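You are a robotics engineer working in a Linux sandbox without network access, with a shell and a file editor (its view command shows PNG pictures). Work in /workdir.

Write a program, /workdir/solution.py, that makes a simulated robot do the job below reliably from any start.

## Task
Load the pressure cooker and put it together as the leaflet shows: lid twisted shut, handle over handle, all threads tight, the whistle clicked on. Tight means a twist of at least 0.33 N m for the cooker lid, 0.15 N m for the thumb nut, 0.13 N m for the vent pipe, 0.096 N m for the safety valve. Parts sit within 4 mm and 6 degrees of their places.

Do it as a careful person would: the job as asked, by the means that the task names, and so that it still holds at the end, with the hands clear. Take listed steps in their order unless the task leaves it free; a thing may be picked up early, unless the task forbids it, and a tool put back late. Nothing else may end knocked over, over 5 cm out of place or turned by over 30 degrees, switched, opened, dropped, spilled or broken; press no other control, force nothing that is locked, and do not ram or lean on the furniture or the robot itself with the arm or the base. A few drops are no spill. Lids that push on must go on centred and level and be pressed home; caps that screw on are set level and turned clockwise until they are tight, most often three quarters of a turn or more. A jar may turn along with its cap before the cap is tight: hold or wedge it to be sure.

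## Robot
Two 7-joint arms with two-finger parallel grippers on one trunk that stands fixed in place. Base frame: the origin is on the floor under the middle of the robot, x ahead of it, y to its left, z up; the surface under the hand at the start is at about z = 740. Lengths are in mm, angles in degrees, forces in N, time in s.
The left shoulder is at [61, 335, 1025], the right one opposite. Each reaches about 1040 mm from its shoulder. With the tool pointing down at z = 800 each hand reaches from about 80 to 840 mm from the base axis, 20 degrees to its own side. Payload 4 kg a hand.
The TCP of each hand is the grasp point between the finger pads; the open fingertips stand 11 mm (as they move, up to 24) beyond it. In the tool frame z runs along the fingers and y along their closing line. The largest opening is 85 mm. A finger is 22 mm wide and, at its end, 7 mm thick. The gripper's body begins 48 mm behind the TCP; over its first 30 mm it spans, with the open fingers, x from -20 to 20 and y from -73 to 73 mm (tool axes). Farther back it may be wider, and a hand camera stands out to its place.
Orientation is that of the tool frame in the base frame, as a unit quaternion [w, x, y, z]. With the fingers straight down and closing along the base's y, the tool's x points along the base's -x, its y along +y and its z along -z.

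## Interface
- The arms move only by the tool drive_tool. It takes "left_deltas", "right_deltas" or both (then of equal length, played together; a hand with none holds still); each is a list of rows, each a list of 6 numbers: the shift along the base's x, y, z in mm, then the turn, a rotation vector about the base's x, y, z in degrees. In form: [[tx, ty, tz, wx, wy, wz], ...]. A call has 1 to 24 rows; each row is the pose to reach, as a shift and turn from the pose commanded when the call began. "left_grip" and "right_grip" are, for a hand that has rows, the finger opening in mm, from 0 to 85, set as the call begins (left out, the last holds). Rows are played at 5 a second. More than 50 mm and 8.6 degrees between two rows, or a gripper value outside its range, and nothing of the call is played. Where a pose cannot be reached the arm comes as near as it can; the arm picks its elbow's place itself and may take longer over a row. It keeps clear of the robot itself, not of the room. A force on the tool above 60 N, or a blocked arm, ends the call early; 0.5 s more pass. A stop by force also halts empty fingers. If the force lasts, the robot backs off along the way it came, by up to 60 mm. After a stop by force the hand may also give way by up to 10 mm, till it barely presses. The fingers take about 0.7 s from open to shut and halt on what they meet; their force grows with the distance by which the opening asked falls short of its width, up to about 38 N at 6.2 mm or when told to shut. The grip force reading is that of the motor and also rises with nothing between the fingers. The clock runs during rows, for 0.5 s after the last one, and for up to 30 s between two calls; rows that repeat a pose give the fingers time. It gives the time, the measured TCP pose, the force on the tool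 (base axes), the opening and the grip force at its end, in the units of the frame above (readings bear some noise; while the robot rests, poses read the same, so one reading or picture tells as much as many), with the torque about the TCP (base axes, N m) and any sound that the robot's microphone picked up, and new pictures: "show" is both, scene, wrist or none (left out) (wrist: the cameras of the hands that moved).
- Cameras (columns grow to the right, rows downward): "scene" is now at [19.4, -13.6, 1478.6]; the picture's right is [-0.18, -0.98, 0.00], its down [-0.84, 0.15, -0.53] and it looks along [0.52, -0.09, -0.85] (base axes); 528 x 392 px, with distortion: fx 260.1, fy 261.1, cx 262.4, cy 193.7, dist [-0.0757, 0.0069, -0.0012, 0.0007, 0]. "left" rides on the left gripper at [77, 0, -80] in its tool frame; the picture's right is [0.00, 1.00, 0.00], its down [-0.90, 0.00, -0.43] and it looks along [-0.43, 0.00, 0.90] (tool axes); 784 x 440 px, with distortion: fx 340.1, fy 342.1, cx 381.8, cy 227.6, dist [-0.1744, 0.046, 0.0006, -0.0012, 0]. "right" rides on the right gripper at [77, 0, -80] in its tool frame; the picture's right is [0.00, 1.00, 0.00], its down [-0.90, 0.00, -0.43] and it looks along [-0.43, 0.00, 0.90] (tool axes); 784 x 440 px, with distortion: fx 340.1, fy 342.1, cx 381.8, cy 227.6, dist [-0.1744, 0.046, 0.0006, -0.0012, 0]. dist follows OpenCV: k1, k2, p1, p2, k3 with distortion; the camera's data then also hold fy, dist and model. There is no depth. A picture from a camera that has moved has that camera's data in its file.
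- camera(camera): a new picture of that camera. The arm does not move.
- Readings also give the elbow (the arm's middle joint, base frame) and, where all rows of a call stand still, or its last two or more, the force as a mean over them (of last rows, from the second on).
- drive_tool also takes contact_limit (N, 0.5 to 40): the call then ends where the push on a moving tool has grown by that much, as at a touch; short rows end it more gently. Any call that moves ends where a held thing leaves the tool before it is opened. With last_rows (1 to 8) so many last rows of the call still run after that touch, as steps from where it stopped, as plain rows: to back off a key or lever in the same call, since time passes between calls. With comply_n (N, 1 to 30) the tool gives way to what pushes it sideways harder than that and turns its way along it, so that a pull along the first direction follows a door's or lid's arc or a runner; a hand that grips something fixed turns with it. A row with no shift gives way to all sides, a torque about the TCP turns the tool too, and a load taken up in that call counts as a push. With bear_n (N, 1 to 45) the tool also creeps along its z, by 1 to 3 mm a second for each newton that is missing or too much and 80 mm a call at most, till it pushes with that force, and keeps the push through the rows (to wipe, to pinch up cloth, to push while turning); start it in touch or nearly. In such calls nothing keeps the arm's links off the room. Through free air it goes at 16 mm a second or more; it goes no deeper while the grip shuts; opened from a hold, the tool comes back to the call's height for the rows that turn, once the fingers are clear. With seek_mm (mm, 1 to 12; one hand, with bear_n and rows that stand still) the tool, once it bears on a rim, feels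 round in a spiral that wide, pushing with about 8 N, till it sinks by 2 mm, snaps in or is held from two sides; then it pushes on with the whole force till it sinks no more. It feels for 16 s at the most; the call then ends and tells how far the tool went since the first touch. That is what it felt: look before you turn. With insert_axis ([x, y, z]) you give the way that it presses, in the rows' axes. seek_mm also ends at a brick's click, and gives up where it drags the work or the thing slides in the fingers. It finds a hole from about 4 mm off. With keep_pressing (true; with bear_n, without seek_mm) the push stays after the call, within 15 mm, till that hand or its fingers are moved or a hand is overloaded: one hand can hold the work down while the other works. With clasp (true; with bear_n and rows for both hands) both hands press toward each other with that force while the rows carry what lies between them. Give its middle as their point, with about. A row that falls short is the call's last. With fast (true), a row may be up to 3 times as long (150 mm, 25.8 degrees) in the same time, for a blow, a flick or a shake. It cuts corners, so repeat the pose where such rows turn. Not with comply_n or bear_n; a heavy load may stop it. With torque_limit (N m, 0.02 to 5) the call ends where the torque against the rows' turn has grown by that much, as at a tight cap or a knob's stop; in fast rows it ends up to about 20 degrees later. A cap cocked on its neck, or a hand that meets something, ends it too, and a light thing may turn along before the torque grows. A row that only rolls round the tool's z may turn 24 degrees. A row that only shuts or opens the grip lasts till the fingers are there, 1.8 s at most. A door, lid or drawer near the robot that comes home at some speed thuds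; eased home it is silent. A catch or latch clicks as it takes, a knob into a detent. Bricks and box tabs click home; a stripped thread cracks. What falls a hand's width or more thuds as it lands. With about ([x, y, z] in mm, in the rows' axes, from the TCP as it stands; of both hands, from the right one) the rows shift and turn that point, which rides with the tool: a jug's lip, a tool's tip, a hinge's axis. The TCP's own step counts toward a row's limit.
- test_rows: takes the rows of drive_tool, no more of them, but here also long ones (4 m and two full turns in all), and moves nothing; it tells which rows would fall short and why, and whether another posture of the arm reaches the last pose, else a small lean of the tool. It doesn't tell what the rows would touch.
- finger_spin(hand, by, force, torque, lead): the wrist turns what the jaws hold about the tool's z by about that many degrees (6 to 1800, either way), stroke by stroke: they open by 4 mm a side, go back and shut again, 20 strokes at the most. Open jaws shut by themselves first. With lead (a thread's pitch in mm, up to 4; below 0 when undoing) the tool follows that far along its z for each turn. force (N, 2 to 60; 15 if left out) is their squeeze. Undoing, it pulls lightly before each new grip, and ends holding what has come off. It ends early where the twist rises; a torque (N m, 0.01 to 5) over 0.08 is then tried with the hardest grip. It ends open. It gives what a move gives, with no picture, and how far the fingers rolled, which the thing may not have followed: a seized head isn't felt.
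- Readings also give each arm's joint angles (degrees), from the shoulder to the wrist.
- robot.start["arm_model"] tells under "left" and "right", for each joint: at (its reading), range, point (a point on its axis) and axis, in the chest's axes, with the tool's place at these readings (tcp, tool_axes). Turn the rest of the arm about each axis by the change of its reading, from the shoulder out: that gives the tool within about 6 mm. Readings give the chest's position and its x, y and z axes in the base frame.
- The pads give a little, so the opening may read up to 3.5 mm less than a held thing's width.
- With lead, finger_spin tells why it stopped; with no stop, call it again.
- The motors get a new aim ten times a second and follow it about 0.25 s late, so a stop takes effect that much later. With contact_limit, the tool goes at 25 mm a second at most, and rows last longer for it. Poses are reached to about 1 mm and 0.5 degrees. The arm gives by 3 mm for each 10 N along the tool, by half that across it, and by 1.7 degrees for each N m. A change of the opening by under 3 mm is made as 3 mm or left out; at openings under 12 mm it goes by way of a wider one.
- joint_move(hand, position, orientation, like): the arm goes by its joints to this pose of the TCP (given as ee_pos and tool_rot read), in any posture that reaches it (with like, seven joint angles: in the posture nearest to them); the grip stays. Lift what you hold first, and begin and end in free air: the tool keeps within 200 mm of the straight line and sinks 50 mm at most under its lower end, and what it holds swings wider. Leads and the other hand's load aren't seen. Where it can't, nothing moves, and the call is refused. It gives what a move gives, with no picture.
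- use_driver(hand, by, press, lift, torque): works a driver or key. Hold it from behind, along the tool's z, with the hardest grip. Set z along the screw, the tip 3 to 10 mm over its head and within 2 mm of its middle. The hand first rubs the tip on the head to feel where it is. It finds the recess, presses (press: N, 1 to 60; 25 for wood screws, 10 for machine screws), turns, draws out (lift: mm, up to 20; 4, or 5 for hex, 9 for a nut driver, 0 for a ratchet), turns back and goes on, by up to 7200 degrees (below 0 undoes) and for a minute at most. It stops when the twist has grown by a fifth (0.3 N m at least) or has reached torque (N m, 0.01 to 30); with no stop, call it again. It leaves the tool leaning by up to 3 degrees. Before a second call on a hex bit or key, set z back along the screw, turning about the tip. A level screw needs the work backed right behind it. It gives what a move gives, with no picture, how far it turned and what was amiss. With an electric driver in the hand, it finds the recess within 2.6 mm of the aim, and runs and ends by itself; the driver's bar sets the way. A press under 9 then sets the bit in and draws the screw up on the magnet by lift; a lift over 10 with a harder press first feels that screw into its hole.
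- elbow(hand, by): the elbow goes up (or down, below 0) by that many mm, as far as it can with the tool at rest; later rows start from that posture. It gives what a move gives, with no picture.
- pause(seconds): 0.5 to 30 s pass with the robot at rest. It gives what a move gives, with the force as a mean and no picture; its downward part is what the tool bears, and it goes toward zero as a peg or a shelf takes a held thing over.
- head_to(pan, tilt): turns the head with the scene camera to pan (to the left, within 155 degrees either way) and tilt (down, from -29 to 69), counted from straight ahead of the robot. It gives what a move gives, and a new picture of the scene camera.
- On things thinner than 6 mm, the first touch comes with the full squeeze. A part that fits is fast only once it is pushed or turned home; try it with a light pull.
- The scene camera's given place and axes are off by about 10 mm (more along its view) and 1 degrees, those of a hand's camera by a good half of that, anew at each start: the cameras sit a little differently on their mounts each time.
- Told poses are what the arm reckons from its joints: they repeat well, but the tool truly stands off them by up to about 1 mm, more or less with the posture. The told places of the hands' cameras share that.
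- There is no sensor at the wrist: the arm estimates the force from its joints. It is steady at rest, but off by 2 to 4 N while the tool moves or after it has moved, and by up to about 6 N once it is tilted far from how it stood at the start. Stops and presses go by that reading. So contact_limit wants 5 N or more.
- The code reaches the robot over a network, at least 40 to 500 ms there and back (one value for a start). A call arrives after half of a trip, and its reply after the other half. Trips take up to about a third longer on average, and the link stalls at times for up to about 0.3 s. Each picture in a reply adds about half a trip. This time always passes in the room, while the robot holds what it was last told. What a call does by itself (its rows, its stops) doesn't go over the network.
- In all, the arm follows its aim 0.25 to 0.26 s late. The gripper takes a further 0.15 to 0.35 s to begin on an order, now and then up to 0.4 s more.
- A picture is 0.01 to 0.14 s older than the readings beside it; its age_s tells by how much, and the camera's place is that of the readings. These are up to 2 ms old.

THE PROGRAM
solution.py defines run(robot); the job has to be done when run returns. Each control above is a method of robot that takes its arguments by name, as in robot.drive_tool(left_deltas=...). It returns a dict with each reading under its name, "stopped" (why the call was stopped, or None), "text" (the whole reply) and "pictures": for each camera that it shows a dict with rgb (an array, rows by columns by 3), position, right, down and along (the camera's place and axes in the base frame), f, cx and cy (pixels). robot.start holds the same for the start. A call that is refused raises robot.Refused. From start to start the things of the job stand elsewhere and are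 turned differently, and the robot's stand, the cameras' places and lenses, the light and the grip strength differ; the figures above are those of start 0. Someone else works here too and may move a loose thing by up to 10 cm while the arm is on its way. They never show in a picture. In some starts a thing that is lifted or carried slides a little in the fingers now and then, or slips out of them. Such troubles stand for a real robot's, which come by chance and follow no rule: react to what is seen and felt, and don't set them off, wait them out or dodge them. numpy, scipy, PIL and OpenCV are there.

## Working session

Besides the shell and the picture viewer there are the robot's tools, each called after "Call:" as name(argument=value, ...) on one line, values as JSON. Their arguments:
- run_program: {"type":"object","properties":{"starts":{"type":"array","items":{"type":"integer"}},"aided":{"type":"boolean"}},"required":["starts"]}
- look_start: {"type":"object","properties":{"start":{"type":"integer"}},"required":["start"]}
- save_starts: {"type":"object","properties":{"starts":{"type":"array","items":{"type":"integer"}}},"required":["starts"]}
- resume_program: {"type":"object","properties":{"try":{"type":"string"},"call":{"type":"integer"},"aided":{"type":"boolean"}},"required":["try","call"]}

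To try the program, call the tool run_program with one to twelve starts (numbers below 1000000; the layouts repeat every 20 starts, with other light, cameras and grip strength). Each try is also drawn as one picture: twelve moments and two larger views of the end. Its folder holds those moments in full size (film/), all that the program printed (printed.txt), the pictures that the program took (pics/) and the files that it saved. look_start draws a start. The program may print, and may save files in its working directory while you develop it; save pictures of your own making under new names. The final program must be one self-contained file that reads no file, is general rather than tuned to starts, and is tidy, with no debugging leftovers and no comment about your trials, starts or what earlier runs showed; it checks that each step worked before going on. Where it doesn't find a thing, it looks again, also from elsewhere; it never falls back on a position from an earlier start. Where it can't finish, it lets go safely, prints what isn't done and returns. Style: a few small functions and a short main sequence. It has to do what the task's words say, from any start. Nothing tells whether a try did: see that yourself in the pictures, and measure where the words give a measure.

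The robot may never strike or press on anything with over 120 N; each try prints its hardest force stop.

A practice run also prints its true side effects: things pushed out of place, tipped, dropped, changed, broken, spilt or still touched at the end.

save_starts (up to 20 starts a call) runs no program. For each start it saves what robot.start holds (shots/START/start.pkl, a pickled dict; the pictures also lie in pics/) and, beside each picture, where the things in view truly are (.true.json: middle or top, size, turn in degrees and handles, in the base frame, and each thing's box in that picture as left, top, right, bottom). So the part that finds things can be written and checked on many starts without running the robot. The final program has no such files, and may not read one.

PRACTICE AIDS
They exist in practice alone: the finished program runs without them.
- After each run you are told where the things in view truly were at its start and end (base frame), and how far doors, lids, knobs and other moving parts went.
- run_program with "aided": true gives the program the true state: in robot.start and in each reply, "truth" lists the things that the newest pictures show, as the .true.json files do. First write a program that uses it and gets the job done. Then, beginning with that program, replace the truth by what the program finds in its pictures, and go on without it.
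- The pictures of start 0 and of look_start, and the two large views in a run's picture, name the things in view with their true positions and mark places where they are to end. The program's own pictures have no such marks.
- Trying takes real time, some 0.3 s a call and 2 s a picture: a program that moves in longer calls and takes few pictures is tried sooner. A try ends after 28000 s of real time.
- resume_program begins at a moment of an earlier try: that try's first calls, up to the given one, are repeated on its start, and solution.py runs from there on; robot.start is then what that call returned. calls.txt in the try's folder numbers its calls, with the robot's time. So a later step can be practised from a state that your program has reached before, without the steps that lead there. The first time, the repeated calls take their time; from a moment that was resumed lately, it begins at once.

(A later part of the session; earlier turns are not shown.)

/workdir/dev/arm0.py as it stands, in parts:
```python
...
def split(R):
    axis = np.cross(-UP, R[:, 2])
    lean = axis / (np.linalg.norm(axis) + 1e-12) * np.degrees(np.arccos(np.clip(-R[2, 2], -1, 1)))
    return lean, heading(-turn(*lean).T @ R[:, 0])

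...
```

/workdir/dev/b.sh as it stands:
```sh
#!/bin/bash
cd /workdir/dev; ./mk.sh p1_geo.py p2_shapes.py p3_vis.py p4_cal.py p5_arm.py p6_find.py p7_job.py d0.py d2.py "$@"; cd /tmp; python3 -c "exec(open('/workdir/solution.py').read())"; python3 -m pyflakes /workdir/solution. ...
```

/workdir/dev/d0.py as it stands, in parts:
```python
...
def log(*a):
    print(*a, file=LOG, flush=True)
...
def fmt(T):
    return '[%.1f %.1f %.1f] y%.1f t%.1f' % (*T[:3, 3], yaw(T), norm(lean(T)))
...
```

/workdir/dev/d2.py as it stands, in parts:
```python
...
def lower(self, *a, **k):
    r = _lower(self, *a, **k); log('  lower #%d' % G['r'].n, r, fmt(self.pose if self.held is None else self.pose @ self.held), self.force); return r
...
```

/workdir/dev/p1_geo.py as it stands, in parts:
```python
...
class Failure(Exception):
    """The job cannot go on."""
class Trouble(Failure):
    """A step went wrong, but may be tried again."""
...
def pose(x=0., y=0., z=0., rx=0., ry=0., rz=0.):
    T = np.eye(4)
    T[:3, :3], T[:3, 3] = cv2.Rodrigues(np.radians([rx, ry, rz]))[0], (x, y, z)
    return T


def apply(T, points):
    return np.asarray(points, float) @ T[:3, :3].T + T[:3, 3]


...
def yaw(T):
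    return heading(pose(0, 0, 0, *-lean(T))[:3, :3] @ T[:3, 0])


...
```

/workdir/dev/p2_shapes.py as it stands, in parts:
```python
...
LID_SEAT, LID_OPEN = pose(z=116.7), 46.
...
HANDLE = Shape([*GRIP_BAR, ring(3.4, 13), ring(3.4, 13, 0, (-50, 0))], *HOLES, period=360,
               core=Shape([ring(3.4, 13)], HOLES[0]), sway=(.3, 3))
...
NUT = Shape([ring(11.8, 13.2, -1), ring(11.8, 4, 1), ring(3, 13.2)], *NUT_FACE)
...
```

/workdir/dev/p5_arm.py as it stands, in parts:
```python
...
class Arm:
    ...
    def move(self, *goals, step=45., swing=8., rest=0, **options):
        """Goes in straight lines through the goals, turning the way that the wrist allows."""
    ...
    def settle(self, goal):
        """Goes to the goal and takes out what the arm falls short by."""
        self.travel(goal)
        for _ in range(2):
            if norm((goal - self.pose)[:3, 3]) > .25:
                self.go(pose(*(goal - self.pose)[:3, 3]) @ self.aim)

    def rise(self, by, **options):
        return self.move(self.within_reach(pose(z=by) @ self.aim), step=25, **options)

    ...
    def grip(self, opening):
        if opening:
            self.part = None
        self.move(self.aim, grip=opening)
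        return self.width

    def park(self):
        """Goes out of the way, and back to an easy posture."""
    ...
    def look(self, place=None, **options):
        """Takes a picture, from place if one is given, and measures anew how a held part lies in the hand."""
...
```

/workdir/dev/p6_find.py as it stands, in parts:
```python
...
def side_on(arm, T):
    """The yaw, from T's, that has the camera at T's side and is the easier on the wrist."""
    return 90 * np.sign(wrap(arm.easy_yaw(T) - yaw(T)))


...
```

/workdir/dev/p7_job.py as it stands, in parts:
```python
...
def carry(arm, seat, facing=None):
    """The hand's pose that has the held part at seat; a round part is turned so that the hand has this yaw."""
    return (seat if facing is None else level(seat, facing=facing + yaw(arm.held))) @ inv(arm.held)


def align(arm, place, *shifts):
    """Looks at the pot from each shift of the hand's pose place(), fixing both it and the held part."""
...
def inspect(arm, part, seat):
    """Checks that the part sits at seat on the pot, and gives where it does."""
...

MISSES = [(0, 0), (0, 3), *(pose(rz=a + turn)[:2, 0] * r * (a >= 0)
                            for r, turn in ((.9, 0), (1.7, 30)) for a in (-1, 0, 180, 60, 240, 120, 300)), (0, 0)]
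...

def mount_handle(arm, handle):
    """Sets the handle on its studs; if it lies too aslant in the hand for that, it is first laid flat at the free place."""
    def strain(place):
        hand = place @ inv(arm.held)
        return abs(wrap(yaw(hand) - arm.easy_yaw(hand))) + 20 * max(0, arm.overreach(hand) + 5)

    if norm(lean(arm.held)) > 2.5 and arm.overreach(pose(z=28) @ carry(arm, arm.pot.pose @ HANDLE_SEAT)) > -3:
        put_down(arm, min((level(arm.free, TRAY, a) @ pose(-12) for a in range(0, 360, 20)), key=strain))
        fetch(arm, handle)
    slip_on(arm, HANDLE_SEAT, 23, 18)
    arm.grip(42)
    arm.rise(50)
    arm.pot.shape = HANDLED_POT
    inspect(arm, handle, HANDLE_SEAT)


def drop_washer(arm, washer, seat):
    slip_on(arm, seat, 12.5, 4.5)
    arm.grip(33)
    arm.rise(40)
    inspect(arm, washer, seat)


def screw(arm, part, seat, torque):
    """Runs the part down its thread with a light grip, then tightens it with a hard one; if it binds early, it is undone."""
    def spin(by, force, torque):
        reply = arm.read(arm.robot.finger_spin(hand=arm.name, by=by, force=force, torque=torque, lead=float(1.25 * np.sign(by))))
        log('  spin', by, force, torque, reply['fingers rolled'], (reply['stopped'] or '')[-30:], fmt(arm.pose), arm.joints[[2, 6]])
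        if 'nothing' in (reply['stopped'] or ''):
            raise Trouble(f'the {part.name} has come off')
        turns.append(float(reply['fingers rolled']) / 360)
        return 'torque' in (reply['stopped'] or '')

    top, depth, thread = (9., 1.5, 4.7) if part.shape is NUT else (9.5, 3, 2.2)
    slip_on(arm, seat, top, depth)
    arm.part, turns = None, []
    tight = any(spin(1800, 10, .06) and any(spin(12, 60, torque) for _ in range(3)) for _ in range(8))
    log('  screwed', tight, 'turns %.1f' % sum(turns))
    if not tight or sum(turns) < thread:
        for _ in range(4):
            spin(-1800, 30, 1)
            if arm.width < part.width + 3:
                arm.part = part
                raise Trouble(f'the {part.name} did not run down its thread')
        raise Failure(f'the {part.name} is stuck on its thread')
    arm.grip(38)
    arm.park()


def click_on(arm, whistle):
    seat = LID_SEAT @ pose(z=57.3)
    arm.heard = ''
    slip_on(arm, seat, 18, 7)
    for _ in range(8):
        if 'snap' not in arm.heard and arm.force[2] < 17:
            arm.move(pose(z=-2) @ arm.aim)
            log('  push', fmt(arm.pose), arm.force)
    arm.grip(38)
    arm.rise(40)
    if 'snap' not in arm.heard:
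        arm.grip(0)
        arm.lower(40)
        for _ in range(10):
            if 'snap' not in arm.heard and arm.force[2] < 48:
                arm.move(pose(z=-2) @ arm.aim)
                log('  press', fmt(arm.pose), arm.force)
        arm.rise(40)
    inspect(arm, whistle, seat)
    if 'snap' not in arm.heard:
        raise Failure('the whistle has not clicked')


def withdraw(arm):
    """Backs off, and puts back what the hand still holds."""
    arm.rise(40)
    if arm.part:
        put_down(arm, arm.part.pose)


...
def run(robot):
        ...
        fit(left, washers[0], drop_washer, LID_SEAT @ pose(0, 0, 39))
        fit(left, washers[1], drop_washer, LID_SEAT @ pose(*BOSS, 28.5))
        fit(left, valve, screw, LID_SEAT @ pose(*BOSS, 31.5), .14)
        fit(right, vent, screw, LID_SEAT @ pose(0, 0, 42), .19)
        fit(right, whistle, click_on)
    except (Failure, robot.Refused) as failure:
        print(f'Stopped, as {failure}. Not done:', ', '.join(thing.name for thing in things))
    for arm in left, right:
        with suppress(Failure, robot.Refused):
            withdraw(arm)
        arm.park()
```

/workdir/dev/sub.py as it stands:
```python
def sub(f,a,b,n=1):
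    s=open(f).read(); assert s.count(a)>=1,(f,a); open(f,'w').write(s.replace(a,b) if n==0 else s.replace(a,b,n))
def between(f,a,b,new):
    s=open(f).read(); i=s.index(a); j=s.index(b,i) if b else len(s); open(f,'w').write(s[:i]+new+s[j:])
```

```bash
cd /workdir/dev; cat > z2.py <<'E'
from sub import *
f='p7_job.py'
between(f,"MISSES = ","def mount_handle",'''MISSES = [(0, 0), *((s * x, s * y) for x, y in ((.9, 0), (.5, .8), (-.5, .8), (1.8, 0), (1.4, .9), (-1.4, .9), (0, 1.7), (2.6, 0))
                    for s in (1, -1))]


def slip_on(arm, seat, top, depth):
    """Lowers the held part onto a stud whose top stands so high over seat, and feels round until it sinks by depth.

    The camera cannot tell whether a small part has slid up or down in the fingers, so that is felt on the stud first.
    """
    def place():
        return carry(arm, pot.pose @ seat, None if arm.part.shape is HANDLE else yaw(pot.pose) + side_on(arm, pot.pose))

    def touch(x, y):
        arm.settle(pose(z=top + 4.5) @ place() @ pose(x, y))
        arm.lower(top + 7.5, step=1.5)
        log('  slip', (x, y), 'gap %.1f' % (arm.pose - place())[2, 3], arm.force, (inv(place()) @ arm.pose)[:3, 3])
        return (arm.pose - place())[2, 3]

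    pot, slid = arm.pot, 0
    if arm.part.shape is HANDLE:
        align(arm, place, (apply(inv(place()) @ pot.pose, [70, 0, 0])[0] + 35, 55, 70))
        arm.look(pose(z=top + 6) @ place())
    else:
        align(arm, place, (0, 0, top + 30), (0, 0, top + 5))
        slid = touch(0, 3) - top
        arm.rise(3)
    if abs(slid) > 1.3:
        arm.held, slid = pose(z=-slid) @ arm.held, 0
        arm.look()
    for miss in MISSES:
        if touch(*miss) < top + slid - depth:
            return
        arm.rise(3)
    raise Trouble(f'the {arm.part.name} does not go onto its stud')


''')
sub(f,"slip_on(arm, seat, 12.5, 4.5)","slip_on(arm, seat, 13, 3)")
sub(f,"(9., 1.5, 4.7) if part.shape is NUT else (9.5, 3, 2.2)","(10.3, 2.1, 4.7) if part.shape is NUT else (10.2, 3.5, 2.2)")
between(f,"def click_on","def withdraw",'''def press(arm, force):
    """Pushes down step by step until a snap is heard or the force is reached."""
    for _ in range(20):
        if 'snap' not in arm.heard and arm.force[2] < force:
            arm.move(pose(z=-2) @ arm.aim)
            log('  press', fmt(arm.pose), arm.force)


def click_on(arm, whistle):
    """Pushes the whistle on; if that takes more than the grip bears, it is pressed home under the shut fingertips."""
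    seat = LID_SEAT @ pose(z=57.3)
    arm.heard = ''
    slip_on(arm, seat, 16.5, 7)
    press(arm, 16)
    arm.grip(38)
    arm.rise(40)
    if 'snap' not in arm.heard:
        arm.grip(0)
        arm.lower(40)
        press(arm, 48)
        arm.rise(40)
    inspect(arm, whistle, seat)
    if 'snap' not in arm.heard:
        raise Failure('the whistle has not clicked')


''')
sub(f,"""        with suppress(Failure, robot.Refused):
            withdraw(arm)
        arm.park()""","""        for leave in withdraw, Arm.park:
            with suppress(Failure, robot.Refused):
                leave(arm)""")
E
PYTHONPATH=. python3 z2.py; ./b.sh; grep -A24 '== whistle' ../runs/041_start106/dev.txt | cut -c1-150 | tail -19;  grep -A40 '== whistle' ../runs/041_start106/dev.txt | cut -c1-150 | tail -5
```

```text
  track [367, 369] [455.5 83.5 856.7] y-10.9 t0.1 err [ 0.2  1.1 -0.3] 0.1 met 0.75 0.80
  lower #373 True [455.7 83.6 915.6] y79.3 t0.2 [-1.1 -0.2 -0.1]
  slip (0, 0) gap 1.6 [-1.1 -0.2 -0.1] [-0.3  0.   1.6]
  push [455.9 83.7 946.9] y-100.9 t0.3 [-1.2 -0.3  2.6]
  push [455.8 83.9 946.9] y-101.0 t0.3 [-0.6 -0.8  5.4]
  push [455.9 84.0 946.8] y-100.9 t0.2 [-2.3 -2.1  8.5]
  push [455.9 84.0 946.8] y-101.0 t0.4 [-1.6 -2.5 11.4]
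  push [455.6 84.1 946.6] y-101.0 t0.4 [-2.3 -3.5 14.7]
  push [455.6 84.1 946.5] y-101.0 t0.5 [-2.4 -3.7 16. ]
  push [455.8 84.4 944.7] y-100.9 t0.6 [-2.2 -2.5 16.4]
  push [456.0 84.5 943.4] y-100.9 t0.6 [-1.8 -2.2 16.7]
  lower #385 True [454.2 84.3 942.2] y79.3 t0.2 [ 0.8 -0.6 -0.4]
  press [455.2 84.3 973.8] y-100.9 t0.0 [0.5 0.4 2.3]
  press [455.2 84.2 973.7] y-100.9 t0.1 [0.1 0.1 4.9]
  press [455.2 84.3 973.7] y-100.9 t0.3 [-0.3 -0.5  7.8]
  press [455.2 84.4 973.6] y-100.9 t0.3 [-0.8 -1.1 10.7]
  press [455.2 84.5 973.6] y-100.9 t0.3 [-1.3 -1.8 13.6]
  press [455.2 84.7 973.5] y-101.0 t0.4 [-1.8 -2.5 16.5]
  press [455.3 84.8 973.5] y-101.0 t0.5 [-2.3 -3.2 19.5]
  press [455.1 84.4 972.5] y-101.0 t0.5 [-3.8 -5.4 27.7]
  #396 drive_tool: stopped in row 2 (right hand): the held thing left the tool; 
  track [398] [456.0 83.3 856.7] y-10.9 t0.1 err [ 0.6 -0.1 -0.3] 0.1 met 0.82
  inspect [-0.3 0.1 0.0] y0.0 t0.0 | [455.7 83.4 914.0] y-10.9 t0.1 err [-0.3  0.4 -0. ]
clock 1245.5
```

```bash
cd /workdir/dev; sed -i 's/    for _ in range(20):\r\?$/    for _ in range(force \/\/ 2):/' p7_job.py; grep -n -A6 "def press" p7_job.py; ./b.sh
```

```text
241:def press(arm, force):
242-    """Pushes down step by step until a snap is heard or the force is reached."""
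243-    for _ in range(force // 2):
244-        if 'snap' not in arm.heard and arm.force[2] < force:
245-            arm.move(pose(z=-2) @ arm.aim)
246-            log('  press', fmt(arm.pose), arm.force)
247-
```

Call:
run_program(starts=[81,102,103,104,105,109,110,113,118,120,127,135], aided=true)

```text
start 81: the program ran to its end; ended at 1327 s after 473 calls; force stops 0; side effects: none; picture: runs/042_start81/film.png
truly, at the start (base frame, mm): pressure cooker middle [592.0, -19.0, 805.0], turned -91.0 degrees; ring trivet middle [488.0, -202.0, 752.0], turned -91.0 degrees; dal pan middle [648.0, -231.0, 765.0], turned -91.0 degrees; rice pan middle [492.0, -360.0, 765.0], turned -91.0 degrees; pan cover middle [489.0, 234.0, 757.0], turned -93.0 degrees; gasket middle [648.0, -231.0, 755.0], turned -91.0 degrees; lid handle middle [640.0, 189.0, 758.0], turned -93.0 degrees; fibre washer middle [466.0, 438.0, 753.0], turned -93.0 degrees; fibre washer middle [464.0, 386.0, 753.0], turned -93.0 degrees; cooker lid middle [647.0, 341.0, 770.0], turned 177.0 degrees; thumb nut middle [519.0, 433.0, 750.0], turned -93.0 degrees; thumb nut middle [517.0, 381.0, 750.0], turned -93.0 degrees; vent pipe middle [697.0, -390.0, 760.0], turned -91.0 degrees; safety valve middle [476.0, 331.0, 752.0], turned -93.0 degrees; whistle weight middle [622.0, -389.0, 761.0], turned -91.0 degrees; cooker lid tray middle [586.0, 311.0, 746.0], turned -93.0 degrees
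truly, at the end (base frame, mm): pressure cooker middle [574.0, -13.0, 805.0], turned -97.0 degrees; lid handle middle [636.0, -19.0, 894.0], turned -96.0 degrees; fibre washer middle [521.0, -7.0, 897.0], turned 62.0 degrees; fibre washer middle [491.0, 33.0, 887.0], turned 80.0 degrees; cooker lid middle [539.0, -8.0, 883.0], turned -96.0 degrees; thumb nut middle [624.0, -18.0, 907.0], turned 144.0 degrees; thumb nut middle [574.0, -12.0, 907.0], turned 157.0 degrees; safety valve middle [491.0, 33.0, 898.0], turned -178.0 degrees; whistle weight middle [521.0, -6.0, 931.0], turned -11.0 degrees; cooker lid tray middle [586.0, 311.0, 746.0], turned -93.0 degrees; cooker pans tray middle [583.0, -283.0, 746.0], turned -91.0 degrees
the thumb nut was not gripped

start 102: the program ran to its end; ended at 1402 s after 440 calls; force stops 0; side effects: none; picture: runs/042_start102/film.png
truly, at the start (base frame, mm): pressure cooker middle [484.0, 18.0, 805.0], turned -75.0 degrees; ring trivet middle [348.0, -214.0, 752.0], turned -94.0 degrees; dal pan middle [506.0, -252.0, 765.0], turned -94.0 degrees; rice pan middle [343.0, -372.0, 765.0], turned -94.0 degrees; pan cover middle [367.0, 251.0, 757.0], turned -85.0 degrees; gasket middle [506.0, -252.0, 755.0], turned -94.0 degrees; lid handle middle [603.0, 207.0, 758.0], turned 88.0 degrees; fibre washer middle [317.0, 450.0, 753.0], turned -85.0 degrees; fibre washer middle [321.0, 398.0, 753.0], turned -85.0 degrees; cooker lid middle [509.0, 378.0, 770.0], turned -175.0 degrees; thumb nut middle [370.0, 452.0, 750.0], turned -85.0 degrees; thumb nut middle [374.0, 400.0, 750.0], turned -85.0 degrees; vent pipe middle [546.0, -413.0, 760.0], turned -94.0 degrees; safety valve middle [312.0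, 356.0, 752.0], turned 21.0 degrees; whistle weight middle [471.0, -408.0, 761.0], turned -94.0 degrees; cooker pans tray middle [438.0, -300.0, 746.0], turned -94.0 degrees
truly, at the end (base frame, mm): pressure cooker middle [487.0, 14.0, 805.0], turned -82.0 degrees; lid handle middle [549.0, 24.0, 894.0], turned -81.0 degrees; fibre washer middle [394.0, 37.0, 887.0], turned 106.0 degrees; fibre washer middle [434.0, 6.0, 897.0], turned 106.0 degrees; cooker lid middle [451.0, 9.0, 883.0], turned -81.0 degrees; thumb nut middle [536.0, 22.0, 907.0], turned 114.0 degrees; thumb nut middle [487.0, 14.0, 907.0], turned 169.0 degrees; safety valve middle [395.0, 36.0, 898.0], turned -43.0 degrees; whistle weight middle [434.0, 6.0, 931.0], turned 32.0 degrees; cooker lid tray middle [452.0, 341.0, 746.0], turned -85.0 degrees; cooker pans tray middle [438.0, -300.0, 746.0], turned -94.0 degrees

start 103: the program ran to its end; ended at 1403 s after 454 calls; force stops 0; side effects: none; picture: runs/042_start103/film.png
truly, at the start (base frame, mm): pressure cooker middle [610.0, -54.0, 805.0], turned -90.0 degrees; ring trivet middle [500.0, -310.0, 752.0], turned -92.0 degrees; dal pan middle [659.0, -342.0, 765.0], turned -92.0 degrees; rice pan middle [502.0, -468.0, 765.0], turned -92.0 degrees; pan cover middle [491.0, 147.0, 757.0], turned -89.0 degrees; gasket middle [659.0, -342.0, 755.0], turned -92.0 degrees; lid handle middle [644.0, 110.0, 758.0], turned -89.0 degrees; fibre washer middle [457.0, 350.0, 753.0], turned -89.0 degrees; fibre washer middle [457.0, 298.0, 753.0], turned -89.0 degrees; cooker lid middle [643.0, 263.0, 770.0], turned -179.0 degrees; thumb nut middle [510.0, 347.0, 750.0], turned -89.0 degrees; thumb nut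 middle [510.0, 295.0, 750.0], turned -89.0 degrees; vent pipe middle [706.0, -501.0, 760.0], turned -92.0 degrees; safety valve middle [438.0, 226.0, 752.0], turned 94.0 degrees; whistle weight middle [631.0, -499.0, 761.0], turned -92.0 degrees; cooker lid tray middle [583.0, 230.0, 746.0], turned -89.0 degrees
truly, at the end (base frame, mm): pressure cooker middle [567.0, -26.0, 805.0], turned -96.0 degrees; lid handle middle [628.0, -31.0, 894.0], turned -95.0 degrees; fibre washer middle [514.0, -21.0, 897.0], turned 86.0 degrees; fibre washer middle [482.0, 18.0, 887.0], turned -94.0 degrees; cooker lid middle [531.0, -22.0, 883.0], turned -95.0 degrees; thumb nut middle [617.0, -30.0, 907.0], turned 103.0 degrees; thumb nut middle [567.0, -25.0, 907.0], turned 163.0 degrees; safety valve middle [482.0, 18.0, 898.0], turned -57.0 degrees; whistle weight middle [513.0, -21.0, 931.0], turned 13.0 degrees; cooker pans tray middle [594.0, -393.0, 746.0], turned -92.0 degrees; cooker lid tray middle [583.0, 230.0, 746.0], turned -89.0 degrees

start 104: the program ran to its end; ended at 1340 s after 452 calls; force stops 0; side effects: none; picture: runs/042_start104/film.png
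truly, at the start (base frame, mm): pressure cooker middle [499.0, 81.0, 805.0], turned -102.0 degrees; ring trivet middle [386.0, -177.0, 752.0], turned -91.0 degrees; dal pan middle [546.0, -207.0, 765.0], turned -91.0 degrees; rice pan middle [390.0, -336.0, 765.0], turned -91.0 degrees; pan cover middle [393.0, 290.0, 757.0], turned -90.0 degrees; gasket middle [546.0, -207.0, 755.0], turned -91.0 degrees; lid handle middle [546.0, 252.0, 758.0], turned -90.0 degrees; fibre washer middle [361.0, 493.0, 753.0], turned -90.0 degrees; fibre washer middle [361.0, 441.0, 753.0], turned -90.0 degrees; cooker lid middle [546.0, 405.0, 770.0], turned 180.0 degrees; thumb nut middle [414.0, 490.0, 750.0], turned -90.0 degrees; thumb nut middle [414.0, 438.0, 750.0], turned -90.0 degrees; vent pipe middle [594.0, -366.0, 760.0], turned -91.0 degrees; safety valve middle [341.0, 379.0, 752.0], turned 144.0 degrees; whistle weight middle [519.0, -364.0, 761.0], turned -91.0 degrees; cooker lid tray middle [486.0, 372.0, 746.0], turned -90.0 degrees
truly, at the end (base frame, mm): pressure cooker middle [500.0, 81.0, 805.0], turned -102.0 degrees; lid handle middle [556.0, 54.0, 895.0], turned -109.0 degrees; fibre washer middle [427.0, 138.0, 888.0], turned 72.0 degrees; fibre washer middle [447.0, 92.0, 898.0], turned 71.0 degrees; cooker lid middle [464.0, 86.0, 884.0], turned -109.0 degrees; thumb nut middle [545.0, 58.0, 908.0], turned 87.0 degrees; thumb nut middle [498.0, 74.0, 908.0], turned 139.0 degrees; safety valve middle [427.0, 137.0, 898.0], turned -10.0 degrees; whistle weight middle [447.0, 92.0, 932.0], turned -21.0 degrees; cooker lid tray middle [486.0, 372.0, 746.0], turned -90.0 degrees; cooker pans tray middle [481.0, -259.0, 746.0], turned -91.0 degrees

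start 105: the program ran to its end; ended at 1395 s after 476 calls; force stops 0; side effects: none; picture: runs/042_start105/film.png
truly, at the start (base frame, mm): pressure cooker middle [484.0, 4.0, 805.0], turned -90.0 degrees; ring trivet middle [337.0, -226.0, 752.0], turned -91.0 degrees; dal pan middle [497.0, -255.0, 765.0], turned -91.0 degrees; rice pan middle [341.0, -384.0, 765.0], turned -91.0 degrees; pan cover middle [350.0, 220.0, 757.0], turned -93.0 degrees; gasket middle [497.0, -255.0, 755.0], turned -91.0 degrees; lid handle middle [501.0, 175.0, 758.0], turned -93.0 degrees; fibre washer middle [328.0, 425.0, 753.0], turned -93.0 degrees; fibre washer middle [325.0, 373.0, 753.0], turned -93.0 degrees; cooker lid middle [508.0, 327.0, 770.0], turned 177.0 degrees; thumb nut middle [381.0, 419.0, 750.0], turned -93.0 degrees; thumb nut middle [378.0, 367.0, 750.0], turned -93.0 degrees; vent pipe middle [545.0, -414.0, 760.0], turned -91.0 degrees; safety valve middle [302.0, 328.0, 752.0], turned 176.0 degrees; whistle weight middle [470.0, -413.0, 761.0], turned -91.0 degrees; cooker pans tray middle [432.0, -307.0, 746.0], turned -91.0 degrees
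truly, at the end (base frame, mm): pressure cooker middle [488.0, 1.0, 805.0], turned -96.0 degrees; lid handle middle [551.0, -3.0, 894.0], turned -95.0 degrees; fibre washer middle [403.0, 45.0, 887.0], turned 81.0 degrees; fibre washer middle [435.0, 7.0, 897.0], turned 82.0 degrees; cooker lid middle [452.0, 5.0, 883.0], turned -95.0 degrees; thumb nut middle [538.0, -2.0, 907.0], turned 99.0 degrees; thumb nut middle [488.0, 2.0, 907.0], turned 157.0 degrees; safety valve middle [404.0, 45.0, 898.0], turned 65.0 degrees; whistle weight middle [434.0, 7.0, 931.0], turned 17.0 degrees; cooker pans tray middle [432.0, -307.0, 746.0], turned -91.0 degrees; cooker lid tray middle [447.0, 298.0, 746.0], turned -93.0 degrees
the fingers met something at the cover

start 109: the program ran to its end; ended at 1414 s after 434 calls; force stops 0; side effects: none; picture: runs/042_start109/film.png
truly, at the start (base frame, mm): pressure cooker middle [589.0, 100.0, 805.0], turned -98.0 degrees; ring trivet middle [496.0, -103.0, 752.0], turned -89.0 degrees; dal pan middle [657.0, -128.0, 765.0], turned -89.0 degrees; rice pan middle [504.0, -261.0, 765.0], turned -89.0 degrees; pan cover middle [504.0, 329.0, 757.0], turned -88.0 degrees; gasket middle [657.0, -128.0, 755.0], turned -89.0 degrees; lid handle middle [658.0, 295.0, 758.0], turned -88.0 degrees; fibre washer middle [466.0, 531.0, 753.0], turned -88.0 degrees; fibre washer middle [468.0, 479.0, 753.0], turned -88.0 degrees; cooker lid middle [654.0, 447.0, 770.0], turned -178.0 degrees; thumb nut middle [519.0, 529.0, 750.0], turned -88.0 degrees; thumb nut middle [521.0, 477.0, 750.0], turned -88.0 degrees; vent pipe middle [710.0, -285.0, 760.0], turned -89.0 degrees; safety valve middle [502.0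, 424.0, 752.0], turned 173.0 degrees; whistle weight middle [635.0, -286.0, 761.0], turned -89.0 degrees; cooker lid tray middle [595.0, 413.0, 746.0], turned -88.0 degrees
truly, at the end (base frame, mm): pressure cooker middle [590.0, 99.0, 805.0], turned -102.0 degrees; lid handle middle [652.0, 87.0, 894.0], turned -102.0 degrees; fibre washer middle [538.0, 110.0, 897.0], turned 81.0 degrees; fibre washer middle [511.0, 152.0, 887.0], turned 81.0 degrees; cooker lid middle [555.0, 107.0, 883.0], turned -101.0 degrees; thumb nut middle [640.0, 90.0, 907.0], turned 94.0 degrees; thumb nut middle [591.0, 100.0, 907.0], turned 139.0 degrees; safety valve middle [512.0, 152.0, 898.0], turned 57.0 degrees; whistle weight middle [538.0, 110.0, 931.0], turned -11.0 degrees; cooker lid tray middle [595.0, 413.0, 746.0], turned -88.0 degrees; cooker pans tray middle [593.0, -182.0, 746.0], turned -89.0 degrees

start 110: the program ran to its end; ended at 1378 s after 465 calls; force stops 0; side effects: none; picture: runs/042_start110/film.png
truly, at the start (base frame, mm): pressure cooker middle [632.0, 143.0, 805.0], turned -86.0 degrees; ring trivet middle [502.0, -107.0, 752.0], turned -95.0 degrees; dal pan middle [659.0, -149.0, 765.0], turned -95.0 degrees; rice pan middle [494.0, -265.0, 765.0], turned -95.0 degrees; pan cover middle [501.0, 344.0, 757.0], turned -94.0 degrees; gasket middle [659.0, -149.0, 755.0], turned -95.0 degrees; lid handle middle [651.0, 297.0, 758.0], turned -94.0 degrees; fibre washer middle [481.0, 549.0, 753.0], turned -94.0 degrees; fibre washer middle [478.0, 497.0, 753.0], turned -94.0 degrees; cooker lid middle [661.0, 449.0, 770.0], turned 176.0 degrees; thumb nut middle [534.0, 543.0, 750.0], turned -94.0 degrees;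 thumb nut middle [531.0, 491.0, 750.0], turned -94.0 degrees; vent pipe middle [695.0, -311.0, 760.0], turned -95.0 degrees; safety valve middle [538.0, 426.0, 752.0], turned -44.0 degrees; whistle weight middle [621.0, -304.0, 761.0], turned -95.0 degrees; cooker pans tray middle [590.0, -196.0, 746.0], turned -95.0 degrees
truly, at the end (base frame, mm): pressure cooker middle [607.0, 116.0, 805.0], turned -91.0 degrees; lid handle middle [670.0, 117.0, 894.0], turned -91.0 degrees; fibre washer middle [553.0, 118.0, 897.0], turned 84.0 degrees; fibre washer middle [519.0, 153.0, 887.0], turned 85.0 degrees; cooker lid middle [571.0, 117.0, 883.0], turned -90.0 degrees; thumb nut middle [657.0, 117.0, 907.0], turned 104.0 degrees; thumb nut middle [607.0, 117.0, 907.0], turned 152.0 degrees; safety valve middle [520.0, 154.0, 898.0], turned -112.0 degrees; whistle weight middle [553.0, 117.0, 931.0], turned -7.0 degrees; cooker lid tray middle [599.0, 420.0, 746.0], turned -94.0 degrees; cooker pans tray middle [590.0, -196.0, 746.0], turned -95.0 degrees
the rice pan was not gripped

start 113: the program ran to its end; ended at 1299 s after 453 calls; force stops 0; side effects: none; picture: runs/042_start113/film.png
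truly, at the start (base frame, mm): pressure cooker middle [523.0, 11.0, 805.0], turned -100.0 degrees; ring trivet middle [437.0, -204.0, 752.0], turned -86.0 degrees; dal pan middle [598.0, -220.0, 765.0], turned -86.0 degrees; rice pan middle [453.0, -361.0, 765.0], turned -86.0 degrees; pan cover middle [440.0, 298.0, 757.0], turned -88.0 degrees; gasket middle [598.0, -220.0, 755.0], turned -86.0 degrees; lid handle middle [594.0, 264.0, 758.0], turned -88.0 degrees; fibre washer middle [402.0, 500.0, 753.0], turned -88.0 degrees; fibre washer middle [404.0, 448.0, 753.0], turned -88.0 degrees; cooker lid middle [590.0, 416.0, 770.0], turned -178.0 degrees; thumb nut middle [455.0, 498.0, 750.0], turned -88.0 degrees; thumb nut middle [457.0, 446.0, 750.0], turned -88.0 degrees; vent pipe middle [659.0, -374.0, 760.0], turned -86.0 degrees; safety valve middle [431.0, 387.0, 752.0], turned -71.0 degrees; whistle weight middle [585.0, -379.0, 761.0], turned -86.0 degrees; cooker pans tray middle [538.0, -277.0, 746.0], turned -86.0 degrees
truly, at the end (base frame, mm): pressure cooker middle [527.0, 9.0, 805.0], turned -107.0 degrees; lid handle middle [586.0, -8.0, 894.0], turned -106.0 degrees; fibre washer middle [453.0, 68.0, 887.0], turned 94.0 degrees; fibre washer middle [476.0, 25.0, 897.0], turned 101.0 degrees; cooker lid middle [493.0, 20.0, 883.0], turned -106.0 degrees; thumb nut middle [575.0, -4.0, 907.0], turned 89.0 degrees; thumb nut middle [527.0, 10.0, 907.0], turned 143.0 degrees; safety valve middle [453.0, 69.0, 898.0], turned 172.0 degrees; whistle weight middle [475.0, 25.0, 931.0], turned 1.0 degrees; cooker lid tray middle [531.0, 383.0, 746.0], turned -88.0 degrees; cooker pans tray middle [538.0, -277.0, 746.0], turned -86.0 degrees
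the thumb nut is not where it was

start 118: the program ran to its end; ended at 1270 s after 474 calls; force stops 0; side effects: none; picture: runs/042_start118/film.png
truly, at the start (base frame, mm): pressure cooker middle [524.0, -8.0, 805.0], turned -77.0 degrees; ring trivet middle [431.0, -227.0, 752.0], turned -91.0 degrees; dal pan middle [591.0, -257.0, 765.0], turned -91.0 degrees; rice pan middle [435.0, -385.0, 765.0], turned -91.0 degrees; pan cover middle [471.0, 238.0, 757.0], turned -82.0 degrees; gasket middle [591.0, -257.0, 755.0], turned -91.0 degrees; lid handle middle [653.0, 176.0, 746.0], turned -83.0 degrees; fibre washer middle [411.0, 434.0, 753.0], turned -82.0 degrees; fibre washer middle [418.0, 383.0, 753.0], turned -82.0 degrees; cooker lid middle [607.0, 372.0, 770.0], turned -172.0 degrees; thumb nut middle [464.0, 439.0, 750.0], turned -82.0 degrees; thumb nut middle [471.0, 387.0, 750.0], turned -82.0 degrees; vent pipe middle [639.0, -416.0, 760.0], turned -91.0 degrees; safety valve middle [377.0, 310.0, 748.0], turned 70.0 degrees; whistle weight middle [564.0, -415.0, 761.0], turned -91.0 degrees; cooker pans tray middle [526.0, -309.0, 746.0], turned -91.0 degrees
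truly, at the end (base frame, mm): pressure cooker middle [525.0, -9.0, 805.0], turned -82.0 degrees; lid handle middle [586.0, 0.0, 894.0], turned -81.0 degrees; fibre washer middle [432.0, 13.0, 887.0], turned 111.0 degrees; fibre washer middle [472.0, -17.0, 897.0], turned 111.0 degrees; cooker lid middle [490.0, -15.0, 883.0], turned -82.0 degrees; thumb nut middle [526.0, -9.0, 907.0], turned 115.0 degrees; thumb nut middle [575.0, -2.0, 907.0], turned 72.0 degrees; vent pipe middle [639.0, -416.0, 760.0], turned -91.0 degrees; safety valve middle [379.0, 317.0, 750.0], turned 161.0 degrees; whistle weight middle [564.0, -415.0, 761.0], turned -91.0 degrees; cooker pans tray middle [526.0, -309.0, 746.0], turned -91.0 degrees; cooker lid tray middle [552.0, 333.0, 746.0], turned -82.0 degrees
the handle lay against the tray's rim
the safety valve was not gripped
the safety valve was not gripped
the safety valve was not gripped
the safety valve was not gripped
the safety valve was not gripped
the safety valve slipped from the fingers
the safety valve is not where it was
the safety valve was not gripped
Stopped, as the safety valve could not be put in place. Not done: safety valve, whistle, vent pipe

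start 120: the program ran to its end; ended at 1953 s after 674 calls; force stops 0; side effects: none; picture: runs/042_start120/film.png
truly, at the start (base frame, mm): pressure cooker middle [465.0, -88.0, 805.0], turned -88.0 degrees; ring trivet middle [353.0, -303.0, 752.0], turned -91.0 degrees; dal pan middle [512.0, -334.0, 765.0], turned -91.0 degrees; rice pan middle [355.0, -461.0, 765.0], turned -91.0 degrees; pan cover middle [354.0, 150.0, 757.0], turned -86.0 degrees; gasket middle [512.0, -334.0, 755.0], turned -91.0 degrees; lid handle middle [618.0, 110.0, 757.0], turned 104.0 degrees; fibre washer middle [309.0, 351.0, 753.0], turned -86.0 degrees; fibre washer middle [312.0, 299.0, 753.0], turned -86.0 degrees; cooker lid middle [499.0, 274.0, 770.0], turned -176.0 degrees; thumb nut middle [362.0, 351.0, 750.0], turned -86.0 degrees; thumb nut middle [365.0, 299.0, 750.0], turned -86.0 degrees; vent pipe middle [559.0, -494.0, 760.0], turned -91.0 degrees; safety valve middle [331.0, 246.0, 752.0], turned -86.0 degrees; whistle weight middle [484.0, -492.0, 761.0], turned -91.0 degrees; cooker pans tray middle [447.0, -386.0, 746.0], turned -91.0 degrees
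truly, at the end (base frame, mm): pressure cooker middle [467.0, -93.0, 805.0], turned -94.0 degrees; lid handle middle [529.0, -94.0, 894.0], turned -93.0 degrees; fibre washer middle [413.0, -89.0, 898.0], turned -71.0 degrees; cooker lid middle [431.0, -90.0, 883.0], turned -93.0 degrees; thumb nut middle [517.0, -94.0, 907.0], turned -123.0 degrees; thumb nut middle [467.0, -91.0, 907.0], turned 175.0 degrees; vent pipe middle [525.0, -445.0, 754.0], turned -179.0 degrees; safety valve middle [381.0, -51.0, 898.0], turned -175.0 degrees; whistle weight middle [484.0, -492.0, 761.0], turned -91.0 degrees; cooker pans tray middle [447.0, -386.0, 746.0], turned -91.0 degrees; cooker lid tray middle [441.0, 238.0, 746.0], turned -86.0 degrees
the lid slipped from the fingers
the vent pipe is not to be seen
the vent pipe is not to be seen
the vent pipe is not to be seen
the vent pipe is not to be seen
the vent pipe slipped from the fingers
the vent pipe is not to be seen
the vent pipe is not to be seen
the vent pipe is not to be seen
Stopped, as the vent pipe could not be put in place. Not done: whistle, vent pipe

start 127: the program ran to its end; ended at 1356 s after 474 calls; force stops 0; side effects: none; picture: runs/042_start127/film.png
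truly, at the start (base frame, mm): pressure cooker middle [563.0, -79.0, 805.0], turned -94.0 degrees; ring trivet middle [435.0, -313.0, 752.0], turned -87.0 degrees; dal pan middle [596.0, -332.0, 765.0], turned -87.0 degrees; rice pan middle [448.0, -470.0, 765.0], turned -87.0 degrees; pan cover middle [439.0, 130.0, 757.0], turned -95.0 degrees; gasket middle [596.0, -332.0, 755.0], turned -87.0 degrees; lid handle middle [705.0, 59.0, 756.0], turned 83.0 degrees; fibre washer middle [426.0, 335.0, 753.0], turned -95.0 degrees; fibre washer middle [421.0, 283.0, 753.0], turned -95.0 degrees; cooker lid middle [602.0, 229.0, 770.0], turned 175.0 degrees; thumb nut middle [478.0, 327.0, 750.0], turned -95.0 degrees; thumb nut middle [473.0, 275.0, 750.0], turned -95.0 degrees; vent pipe middle [654.0, -488.0, 760.0], turned -87.0 degrees; safety valve middle [469.0, 228.0, 752.0], turned -118.0 degrees; whistle weight middle [579.0, -491.0, 761.0], turned -87.0 degrees; cooker pans tray middle [534.0, -388.0, 746.0], turned -87.0 degrees
truly, at the end (base frame, mm): pressure cooker middle [539.0, -62.0, 805.0], turned -100.0 degrees; lid handle middle [600.0, -73.0, 894.0], turned -100.0 degrees; fibre washer middle [459.0, -11.0, 887.0], turned 72.0 degrees; fibre washer middle [486.0, -52.0, 897.0], turned -109.0 degrees; cooker lid middle [503.0, -56.0, 883.0], turned -100.0 degrees; thumb nut middle [588.0, -70.0, 907.0], turned -131.0 degrees; thumb nut middle [539.0, -62.0, 907.0], turned -175.0 degrees; safety valve middle [458.0, -11.0, 898.0], turned 179.0 degrees; whistle weight middle [486.0, -53.0, 931.0], turned 12.0 degrees; cooker pans tray middle [534.0, -388.0, 746.0], turned -87.0 degrees; cooker lid tray middle [539.0, 203.0, 746.0], turned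 -95.0 degrees
the whistle slipped from the fingers

start 135: the program ran to its end; ended at 1362 s after 443 calls; force stops 0; side effects: none; picture: runs/042_start135/film.png
truly, at the start (base frame, mm): pressure cooker middle [593.0, 34.0, 805.0], turned -80.0 degrees; ring trivet middle [437.0, -222.0, 752.0], turned -85.0 degrees; dal pan middle [599.0, -234.0, 765.0], turned -85.0 degrees; rice pan middle [458.0, -379.0, 765.0], turned -85.0 degrees; pan cover middle [437.0, 245.0, 757.0], turned -92.0 degrees; gasket middle [599.0, -234.0, 755.0], turned -85.0 degrees; lid handle middle [589.0, 201.0, 758.0], turned -92.0 degrees; fibre washer middle [412.0, 449.0, 753.0], turned -92.0 degrees; fibre washer middle [411.0, 397.0, 753.0], turned -92.0 degrees; cooker lid middle [594.0, 353.0, 770.0], turned 178.0 degrees; thumb nut middle [465.0, 444.0, 750.0], turned -92.0 degrees; thumb nut middle [464.0, 392.0, 750.0], turned -92.0 degrees; vent pipe middle [665.0, -387.0, 760.0], turned -85.0 degrees; safety valve middle [464.0, 341.0, 752.0], turned 36.0 degrees; whistle weight middle [590.0, -394.0, 761.0], turned -85.0 degrees; cooker lid tray middle [533.0, 323.0, 746.0], turned -92.0 degrees
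truly, at the end (base frame, mm): pressure cooker middle [595.0, 33.0, 805.0], turned -86.0 degrees; lid handle middle [657.0, 38.0, 894.0], turned -86.0 degrees; fibre washer middle [542.0, 31.0, 897.0], turned 92.0 degrees; fibre washer middle [505.0, 63.0, 887.0], turned 91.0 degrees; cooker lid middle [560.0, 31.0, 883.0], turned -86.0 degrees; thumb nut middle [645.0, 38.0, 907.0], turned 112.0 degrees; thumb nut middle [596.0, 34.0, 907.0], turned 157.0 degrees; safety valve middle [505.0, 63.0, 898.0], turned -48.0 degrees; whistle weight middle [542.0, 30.0, 931.0], turned 9.0 degrees; cooker lid tray middle [533.0, 323.0, 746.0], turned -92.0 degrees; cooker pans tray middle [540.0, -293.0, 746.0], turned -85.0 degrees
```

```bash
cd /workdir/runs; cat > ../dev/dig.sh <<'E'
#!/bin/bash
cd /workdir/runs; for d in $1_*; do echo "$d $(awk '/^==/{printf "|%s ", substr($2,1,3)} /^  torque/{printf "T%.2f ", $2} /^shut/{printf "pot%.1f rel%.1f ", $3-$2, $4-$3} /^  slip/{for(i=1;i<=NF;i++) if($i=="gap") printf "%s ", $(i+1)} /screwed/{printf "[%s%s] ", substr($2,1,1), $4} /heard: /{s=$0; sub(/.*heard: /,"",s); split(s,w," "); printf "<%s> ", w[1]} /^  !/{printf "! "} /^  press/{v=$NF; if (v=="]") v=$(NF-1); p=v+0} END{printf "P%.0f", p}' $d/dev.txt | sed -E 's/\|(tri|dal|ric|cov|gas) (\|(tri|dal|ric|cov|gas) )*\|/|/g')"; done
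E
chmod +x ../dev/dig.sh; ../dev/dig.sh 042; grep -A12 '== lid' 042_start104/dev.txt | cut -c1-200
```

```text
042_start102 |lid T0.77 pot-5.8 rel0.5 |han 0.1 |thu 10.0 6.9 [T6.0] |thu 9.9 6.7 [T5.9] |was 13.1 4.1 |was 13.5 4.2 |saf 10.5 4.5 [T2.9] |ven 10.4 9.4 4.3 [T2.9] |whi 17.9 0.1 <snap> P22
042_start103 |lid T0.95 pot-5.4 rel0.9 |han 1.1 |thu 10.4 7.4 [T6.0] |thu 9.9 6.7 [T6.0] |was 13.1 4.7 |was 13.5 3.8 |saf 10.6 4.3 [T2.9] |ven 10.1 3.7 [T2.9] |whi 17.3 1.0 <snap> P14
042_start104 |lid T0.36 pot-9.3 rel4.0 |han 0.2 |thu 10.4 7.5 [T6.0] |thu 10.3 7.4 [T6.0] |was 13.1 5.2 |was 13.8 3.8 |saf 10.5 4.4 [T2.9] |ven 10.4 4.1 [T3.0] |whi 17.9 14.5 0.2 <snap> P26
042_start105 |cov ! |lid T0.76 pot-5.5 rel0.4 |han 0.1 |thu 10.1 7.1 [T5.9] |thu 9.8 7.3 [T6.0] |was 13.2 4.9 |was 13.4 4.2 |saf 10.5 10.4 4.5 [T2.9] |ven 10.0 3.8 [T3.0] |whi 17.9 0.0 <snap> P27
042_start109 |lid T1.13 pot-4.7 rel0.3 |han -0.0 |thu 9.6 6.8 [T6.0] |thu 10.3 7.4 [T6.0] |was 13.0 4.8 |was 13.8 3.8 |saf 10.5 4.4 [T2.9] |ven 10.1 8.7 4.0 [T3.0] |whi 17.7 1.4 <snap> P15
042_start110 |ric ! |lid T0.76 pot-5.2 rel0.6 |han 0.4 |thu 10.3 7.2 [T6.0] |thu 10.1 7.2 [T6.0] |was 13.1 4.4 |was 13.8 4.1 |saf 10.5 4.5 [T2.9] |ven 10.0 3.6 [T3.0] |whi 18.0 0.2 <snap> P18
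042_start113 |lid T1.01 pot-6.4 rel0.7 |han 0.6 |thu 10.4 7.4 [T5.9] |thu ! ! 10.1 6.9 [T6.0] |was 13.2 5.4 |was 13.3 4.7 |saf 10.7 4.9 [T2.9] |ven 10.6 4.4 [T2.9] |whi 18.1 0.6 <snap> P23
042_start118 |lid T1.07 pot-4.3 rel-0.3 |han ! -0.4 |thu 10.1 7.2 [T6.0] |thu 10.4 8.1 [T6.3] |was 13.3 5.4 |was 13.7 3.9 |saf ! ! ! ! ! ! ! ! P0
042_start120 |lid <thud> T0.67 pot-5.9 rel0.8 |han 0.0 |thu 10.1 7.2 [T6.0] |thu 10.4 7.3 [T5.9] |was 12.6 4.4 |was 13.8 3.2 |saf 9.6 3.7 [T2.8] |ven ! ! ! ! ! ! ! ! ! ! ! ! ! ! ! ! ! ! ! ! ! P0
042_start127 |lid T0.96 pot-4.8 rel-0.1 |han -0.4 |thu 9.5 6.6 [T6.0] |thu 10.2 7.3 [T6.0] |was 13.2 5.3 |was 13.7 4.0 |saf 10.3 4.5 [T2.9] |ven 10.3 4.3 [T2.9] |whi 16.0 1.4 <snap> P20
042_start135 |lid T1.17 pot-5.1 rel0.5 |han 0.4 |thu 10.2 8.5 7.0 [T6.0] |thu 10.3 7.1 [T6.0] |was 13.3 4.8 |was 13.5 2.8 |saf 10.3 4.4 [T2.9] |ven 10.2 3.7 [T3.0] |whi 17.6 1.1 <snap> P21
042_start81 |lid T0.94 pot-5.7 rel0.6 |han -0.4 |thu 10.2 7.1 [T6.0] |thu ! 10.4 7.2 [T6.0] |was 12.2 5.2 |was 13.7 3.1 |saf 10.8 5.1 [T2.9] |ven 12.8 9.1 3.9 [T2.9] |whi 18.2 0.0 <snap> P26
== lid #156 t256
  locate 159 [447.0 92.6 740.0] y-11.8 t0.0 err [0.4 0.5 0. ] 0.2 met 0.85
  measure [161, 163] [547.2 422.6 744.0] y-90.0 t0.0 err [ 1.2 -0.4 -0. ] -0.0 met 0.91 0.92
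  picked #168 w 28.8 held [-0.0 -0.0 -52.4] y135.0 t0.0 yaw 135 j7 59
  #172 held [1.6 0.3 -52.4] y135.2 t0.9 | [446.8 92.4 883.0] y34.1 t0.4 err [0.7 0.5 1. ] 0.1
  handle check [ 1.4 -1.3  0. ] 0.9411764705882353
  lower #176 True [447.6 93.0 857.8] y33.7 t0.7 [ 1.4 -2.1 -4.6]
  locate 180 [447.7 92.6 856.7] y33.4 t0.0 err [ 0.7  0.7 -1.3] -0.6 met 0.87
  torque 0.36491092237377193
  locate 188 [448.0 92.3 856.7] y-17.1 t0.0 err [ 1.2  0.1 -0.3] -0.1 met 0.93
shut -11.694498541564554 -21.02674551219276 -17.05364398909336 [('pressure cooker', -102.0), ('cooker lid', -107.0), ('cooker pans tray', -91.0)]
== handle #188 t315
  measure [190, 192] [534.9 253.0 752.0] y-0.2 t0.0 err [0.9 1.  0. ] -0.2 met 0.91 0.90
```

```bash
cd /workdir/runs; grep -A60 '== safety' 042_start118/dev.txt | grep -v 'locate [0-9]' | cut -c1-150 | head -36; echo; grep -A70 '== vent' 042_start120/dev.txt | grep -v -E 'locate [0-9]|340 None' | cut -c1-150 | head -40
```

```text
== safety valve #353 t1058
  measure [355, 357] [377.5 310.0 740.0] y-19.9 t0.0 err [ 0.5  0.  -0. ] 0.1 met 0.93 0.86
  !pick #363: the safety valve was not gripped
  lies 370 safety valve up [378.6 310.8 740.0] y-20.4 t0.0 (0, [379.0, 311.0, 748.0])
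  measure [370, 372] [378.5 311.0 740.0] y-19.8 t0.0 err [-0.5 -0.  -0. ] 0.2 met 0.80 0.86
  !pick #378: the safety valve was not gripped
  lies 386 safety valve up [379.6 309.8 740.0] y-20.7 t0.0 (0, [379.0, 309.0, 748.0])
  measure [386, 388] [379.2 309.3 740.0] y-20.7 t0.0 err [ 0.2  0.3 -0. ] -0.7 met 0.79 1.00
  !pick #394: the safety valve was not gripped
  lies 401 safety valve up [381.2 309.6 740.0] y-22.3 t0.0 (0, [381.0, 310.0, 748.0])
  measure [401, 403] [381.3 309.8 740.0] y-21.9 t0.0 err [ 0.3 -0.2 -0. ] -0.9 met 0.93 0.86
  !pick #410: the safety valve was not gripped
  lies 417 safety valve up [381.2 309.4 740.0] y-21.9 t0.0 (0, [381.0, 309.0, 748.0])
  measure [417, 419] [381.2 309.7 740.0] y-21.0 t0.0 err [ 0.2  0.7 -0. ] 0.0 met 0.79 0.90
  !pick #426: the safety valve was not gripped
  lies 434 safety valve up [381.2 309.1 740.0] y-21.3 t0.0 (0, [381.0, 309.0, 748.0])
  measure [434, 436] [381.1 309.1 740.0] y-21.2 t0.0 err [ 0.1  0.1 -0. ] -0.2 met 0.86 1.00
  picked #441 w 22.9 held [0.0 -0.0 -33.3] y-120.0 t0.0 yaw 98 j7 43
  lies 449 safety valve upended [380.1 301.0 740.0] y-2.0 t0.0 (90, [378.0, 303.0, 750.0])
  !measure #451: the safety valve is not where it was
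  !pick #451: the safety valve is not where it was
  spot 459 safety valve 140 [379.1 301.4 744.0] y158.9 t0.0 err [ 1.1 -1.6  2. ] tt90
  lies 461 safety valve side [379.8 304.8 744.0] y156.0 t0.0 (90, [378.0, 303.0, 750.0])
  measure [461, 463] [378.5 303.7 740.0] y155.6 t0.0 err [ 0.5  0.7 -2. ] -90.4 tt90 met 0.68 0.64
  #468 drive_tool: stopped in row 1 (left hand): the held thing left the tool; 
  !pick #469: the safety valve was not gripped
clock 1269.5

== vent pipe #372 t1232
  spot 374 vent pipe 15 None
  spot 374 vent pipe 140 None
  !locate #384: the vent pipe is not to be seen
  !locate #384: the vent pipe is not to be seen
  !pick #384: the vent pipe is not to be seen
  spot 393 vent pipe 15 None
  spot 393 vent pipe 140 None
  spot 397 vent pipe 140 None
  spot 401 vent pipe 15 None
  spot 401 vent pipe 140 None
  spot 405 vent pipe 140 [318.6 297.1 744.0] y97.1 t0.0 err [-240.4  791.1   -0. ]
  spot 409 vent pipe 140 None
  spot 413 vent pipe 15 None
  spot 413 vent pipe 140 [462.6 127.5 744.0] y-13.0 t0.0 err [-96.4 621.5   0. ]
  !locate #413: the vent pipe is not to be seen
  !locate #413: the vent pipe is not to be seen
  !pick #413: the vent pipe is not to be seen
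  spot 424 vent pipe 15 None
  spot 424 vent pipe 140 None
  spot 434 vent pipe 15 None
  spot 434 vent pipe 140 None
  spot 438 vent pipe 15 None
  spot 438 vent pipe 140 None
  spot 448 vent pipe 15 None
  spot 448 vent pipe 140 None
  spot 458 vent pipe 15 None
  spot 458 vent pipe 140 None
  spot 468 vent pipe 15 None
  spot 468 vent pipe 140 None
  !locate #468: the vent pipe is not to be seen
  !locate #468: the vent pipe is not to be seen
  !pick #468: the vent pipe is not to be seen
  spot 479 vent pipe 15 None
  spot 479 vent pipe 140 None
  spot 483 vent pipe 15 None
  spot 483 vent pipe 140 None
  spot 487 vent pipe 15 None
  spot 487 vent pipe 140 None
  spot 491 vent pipe 140 [318.7 296.7 744.0] y96.7 t0.0 err [-240.3  790.7   -0. ]
```

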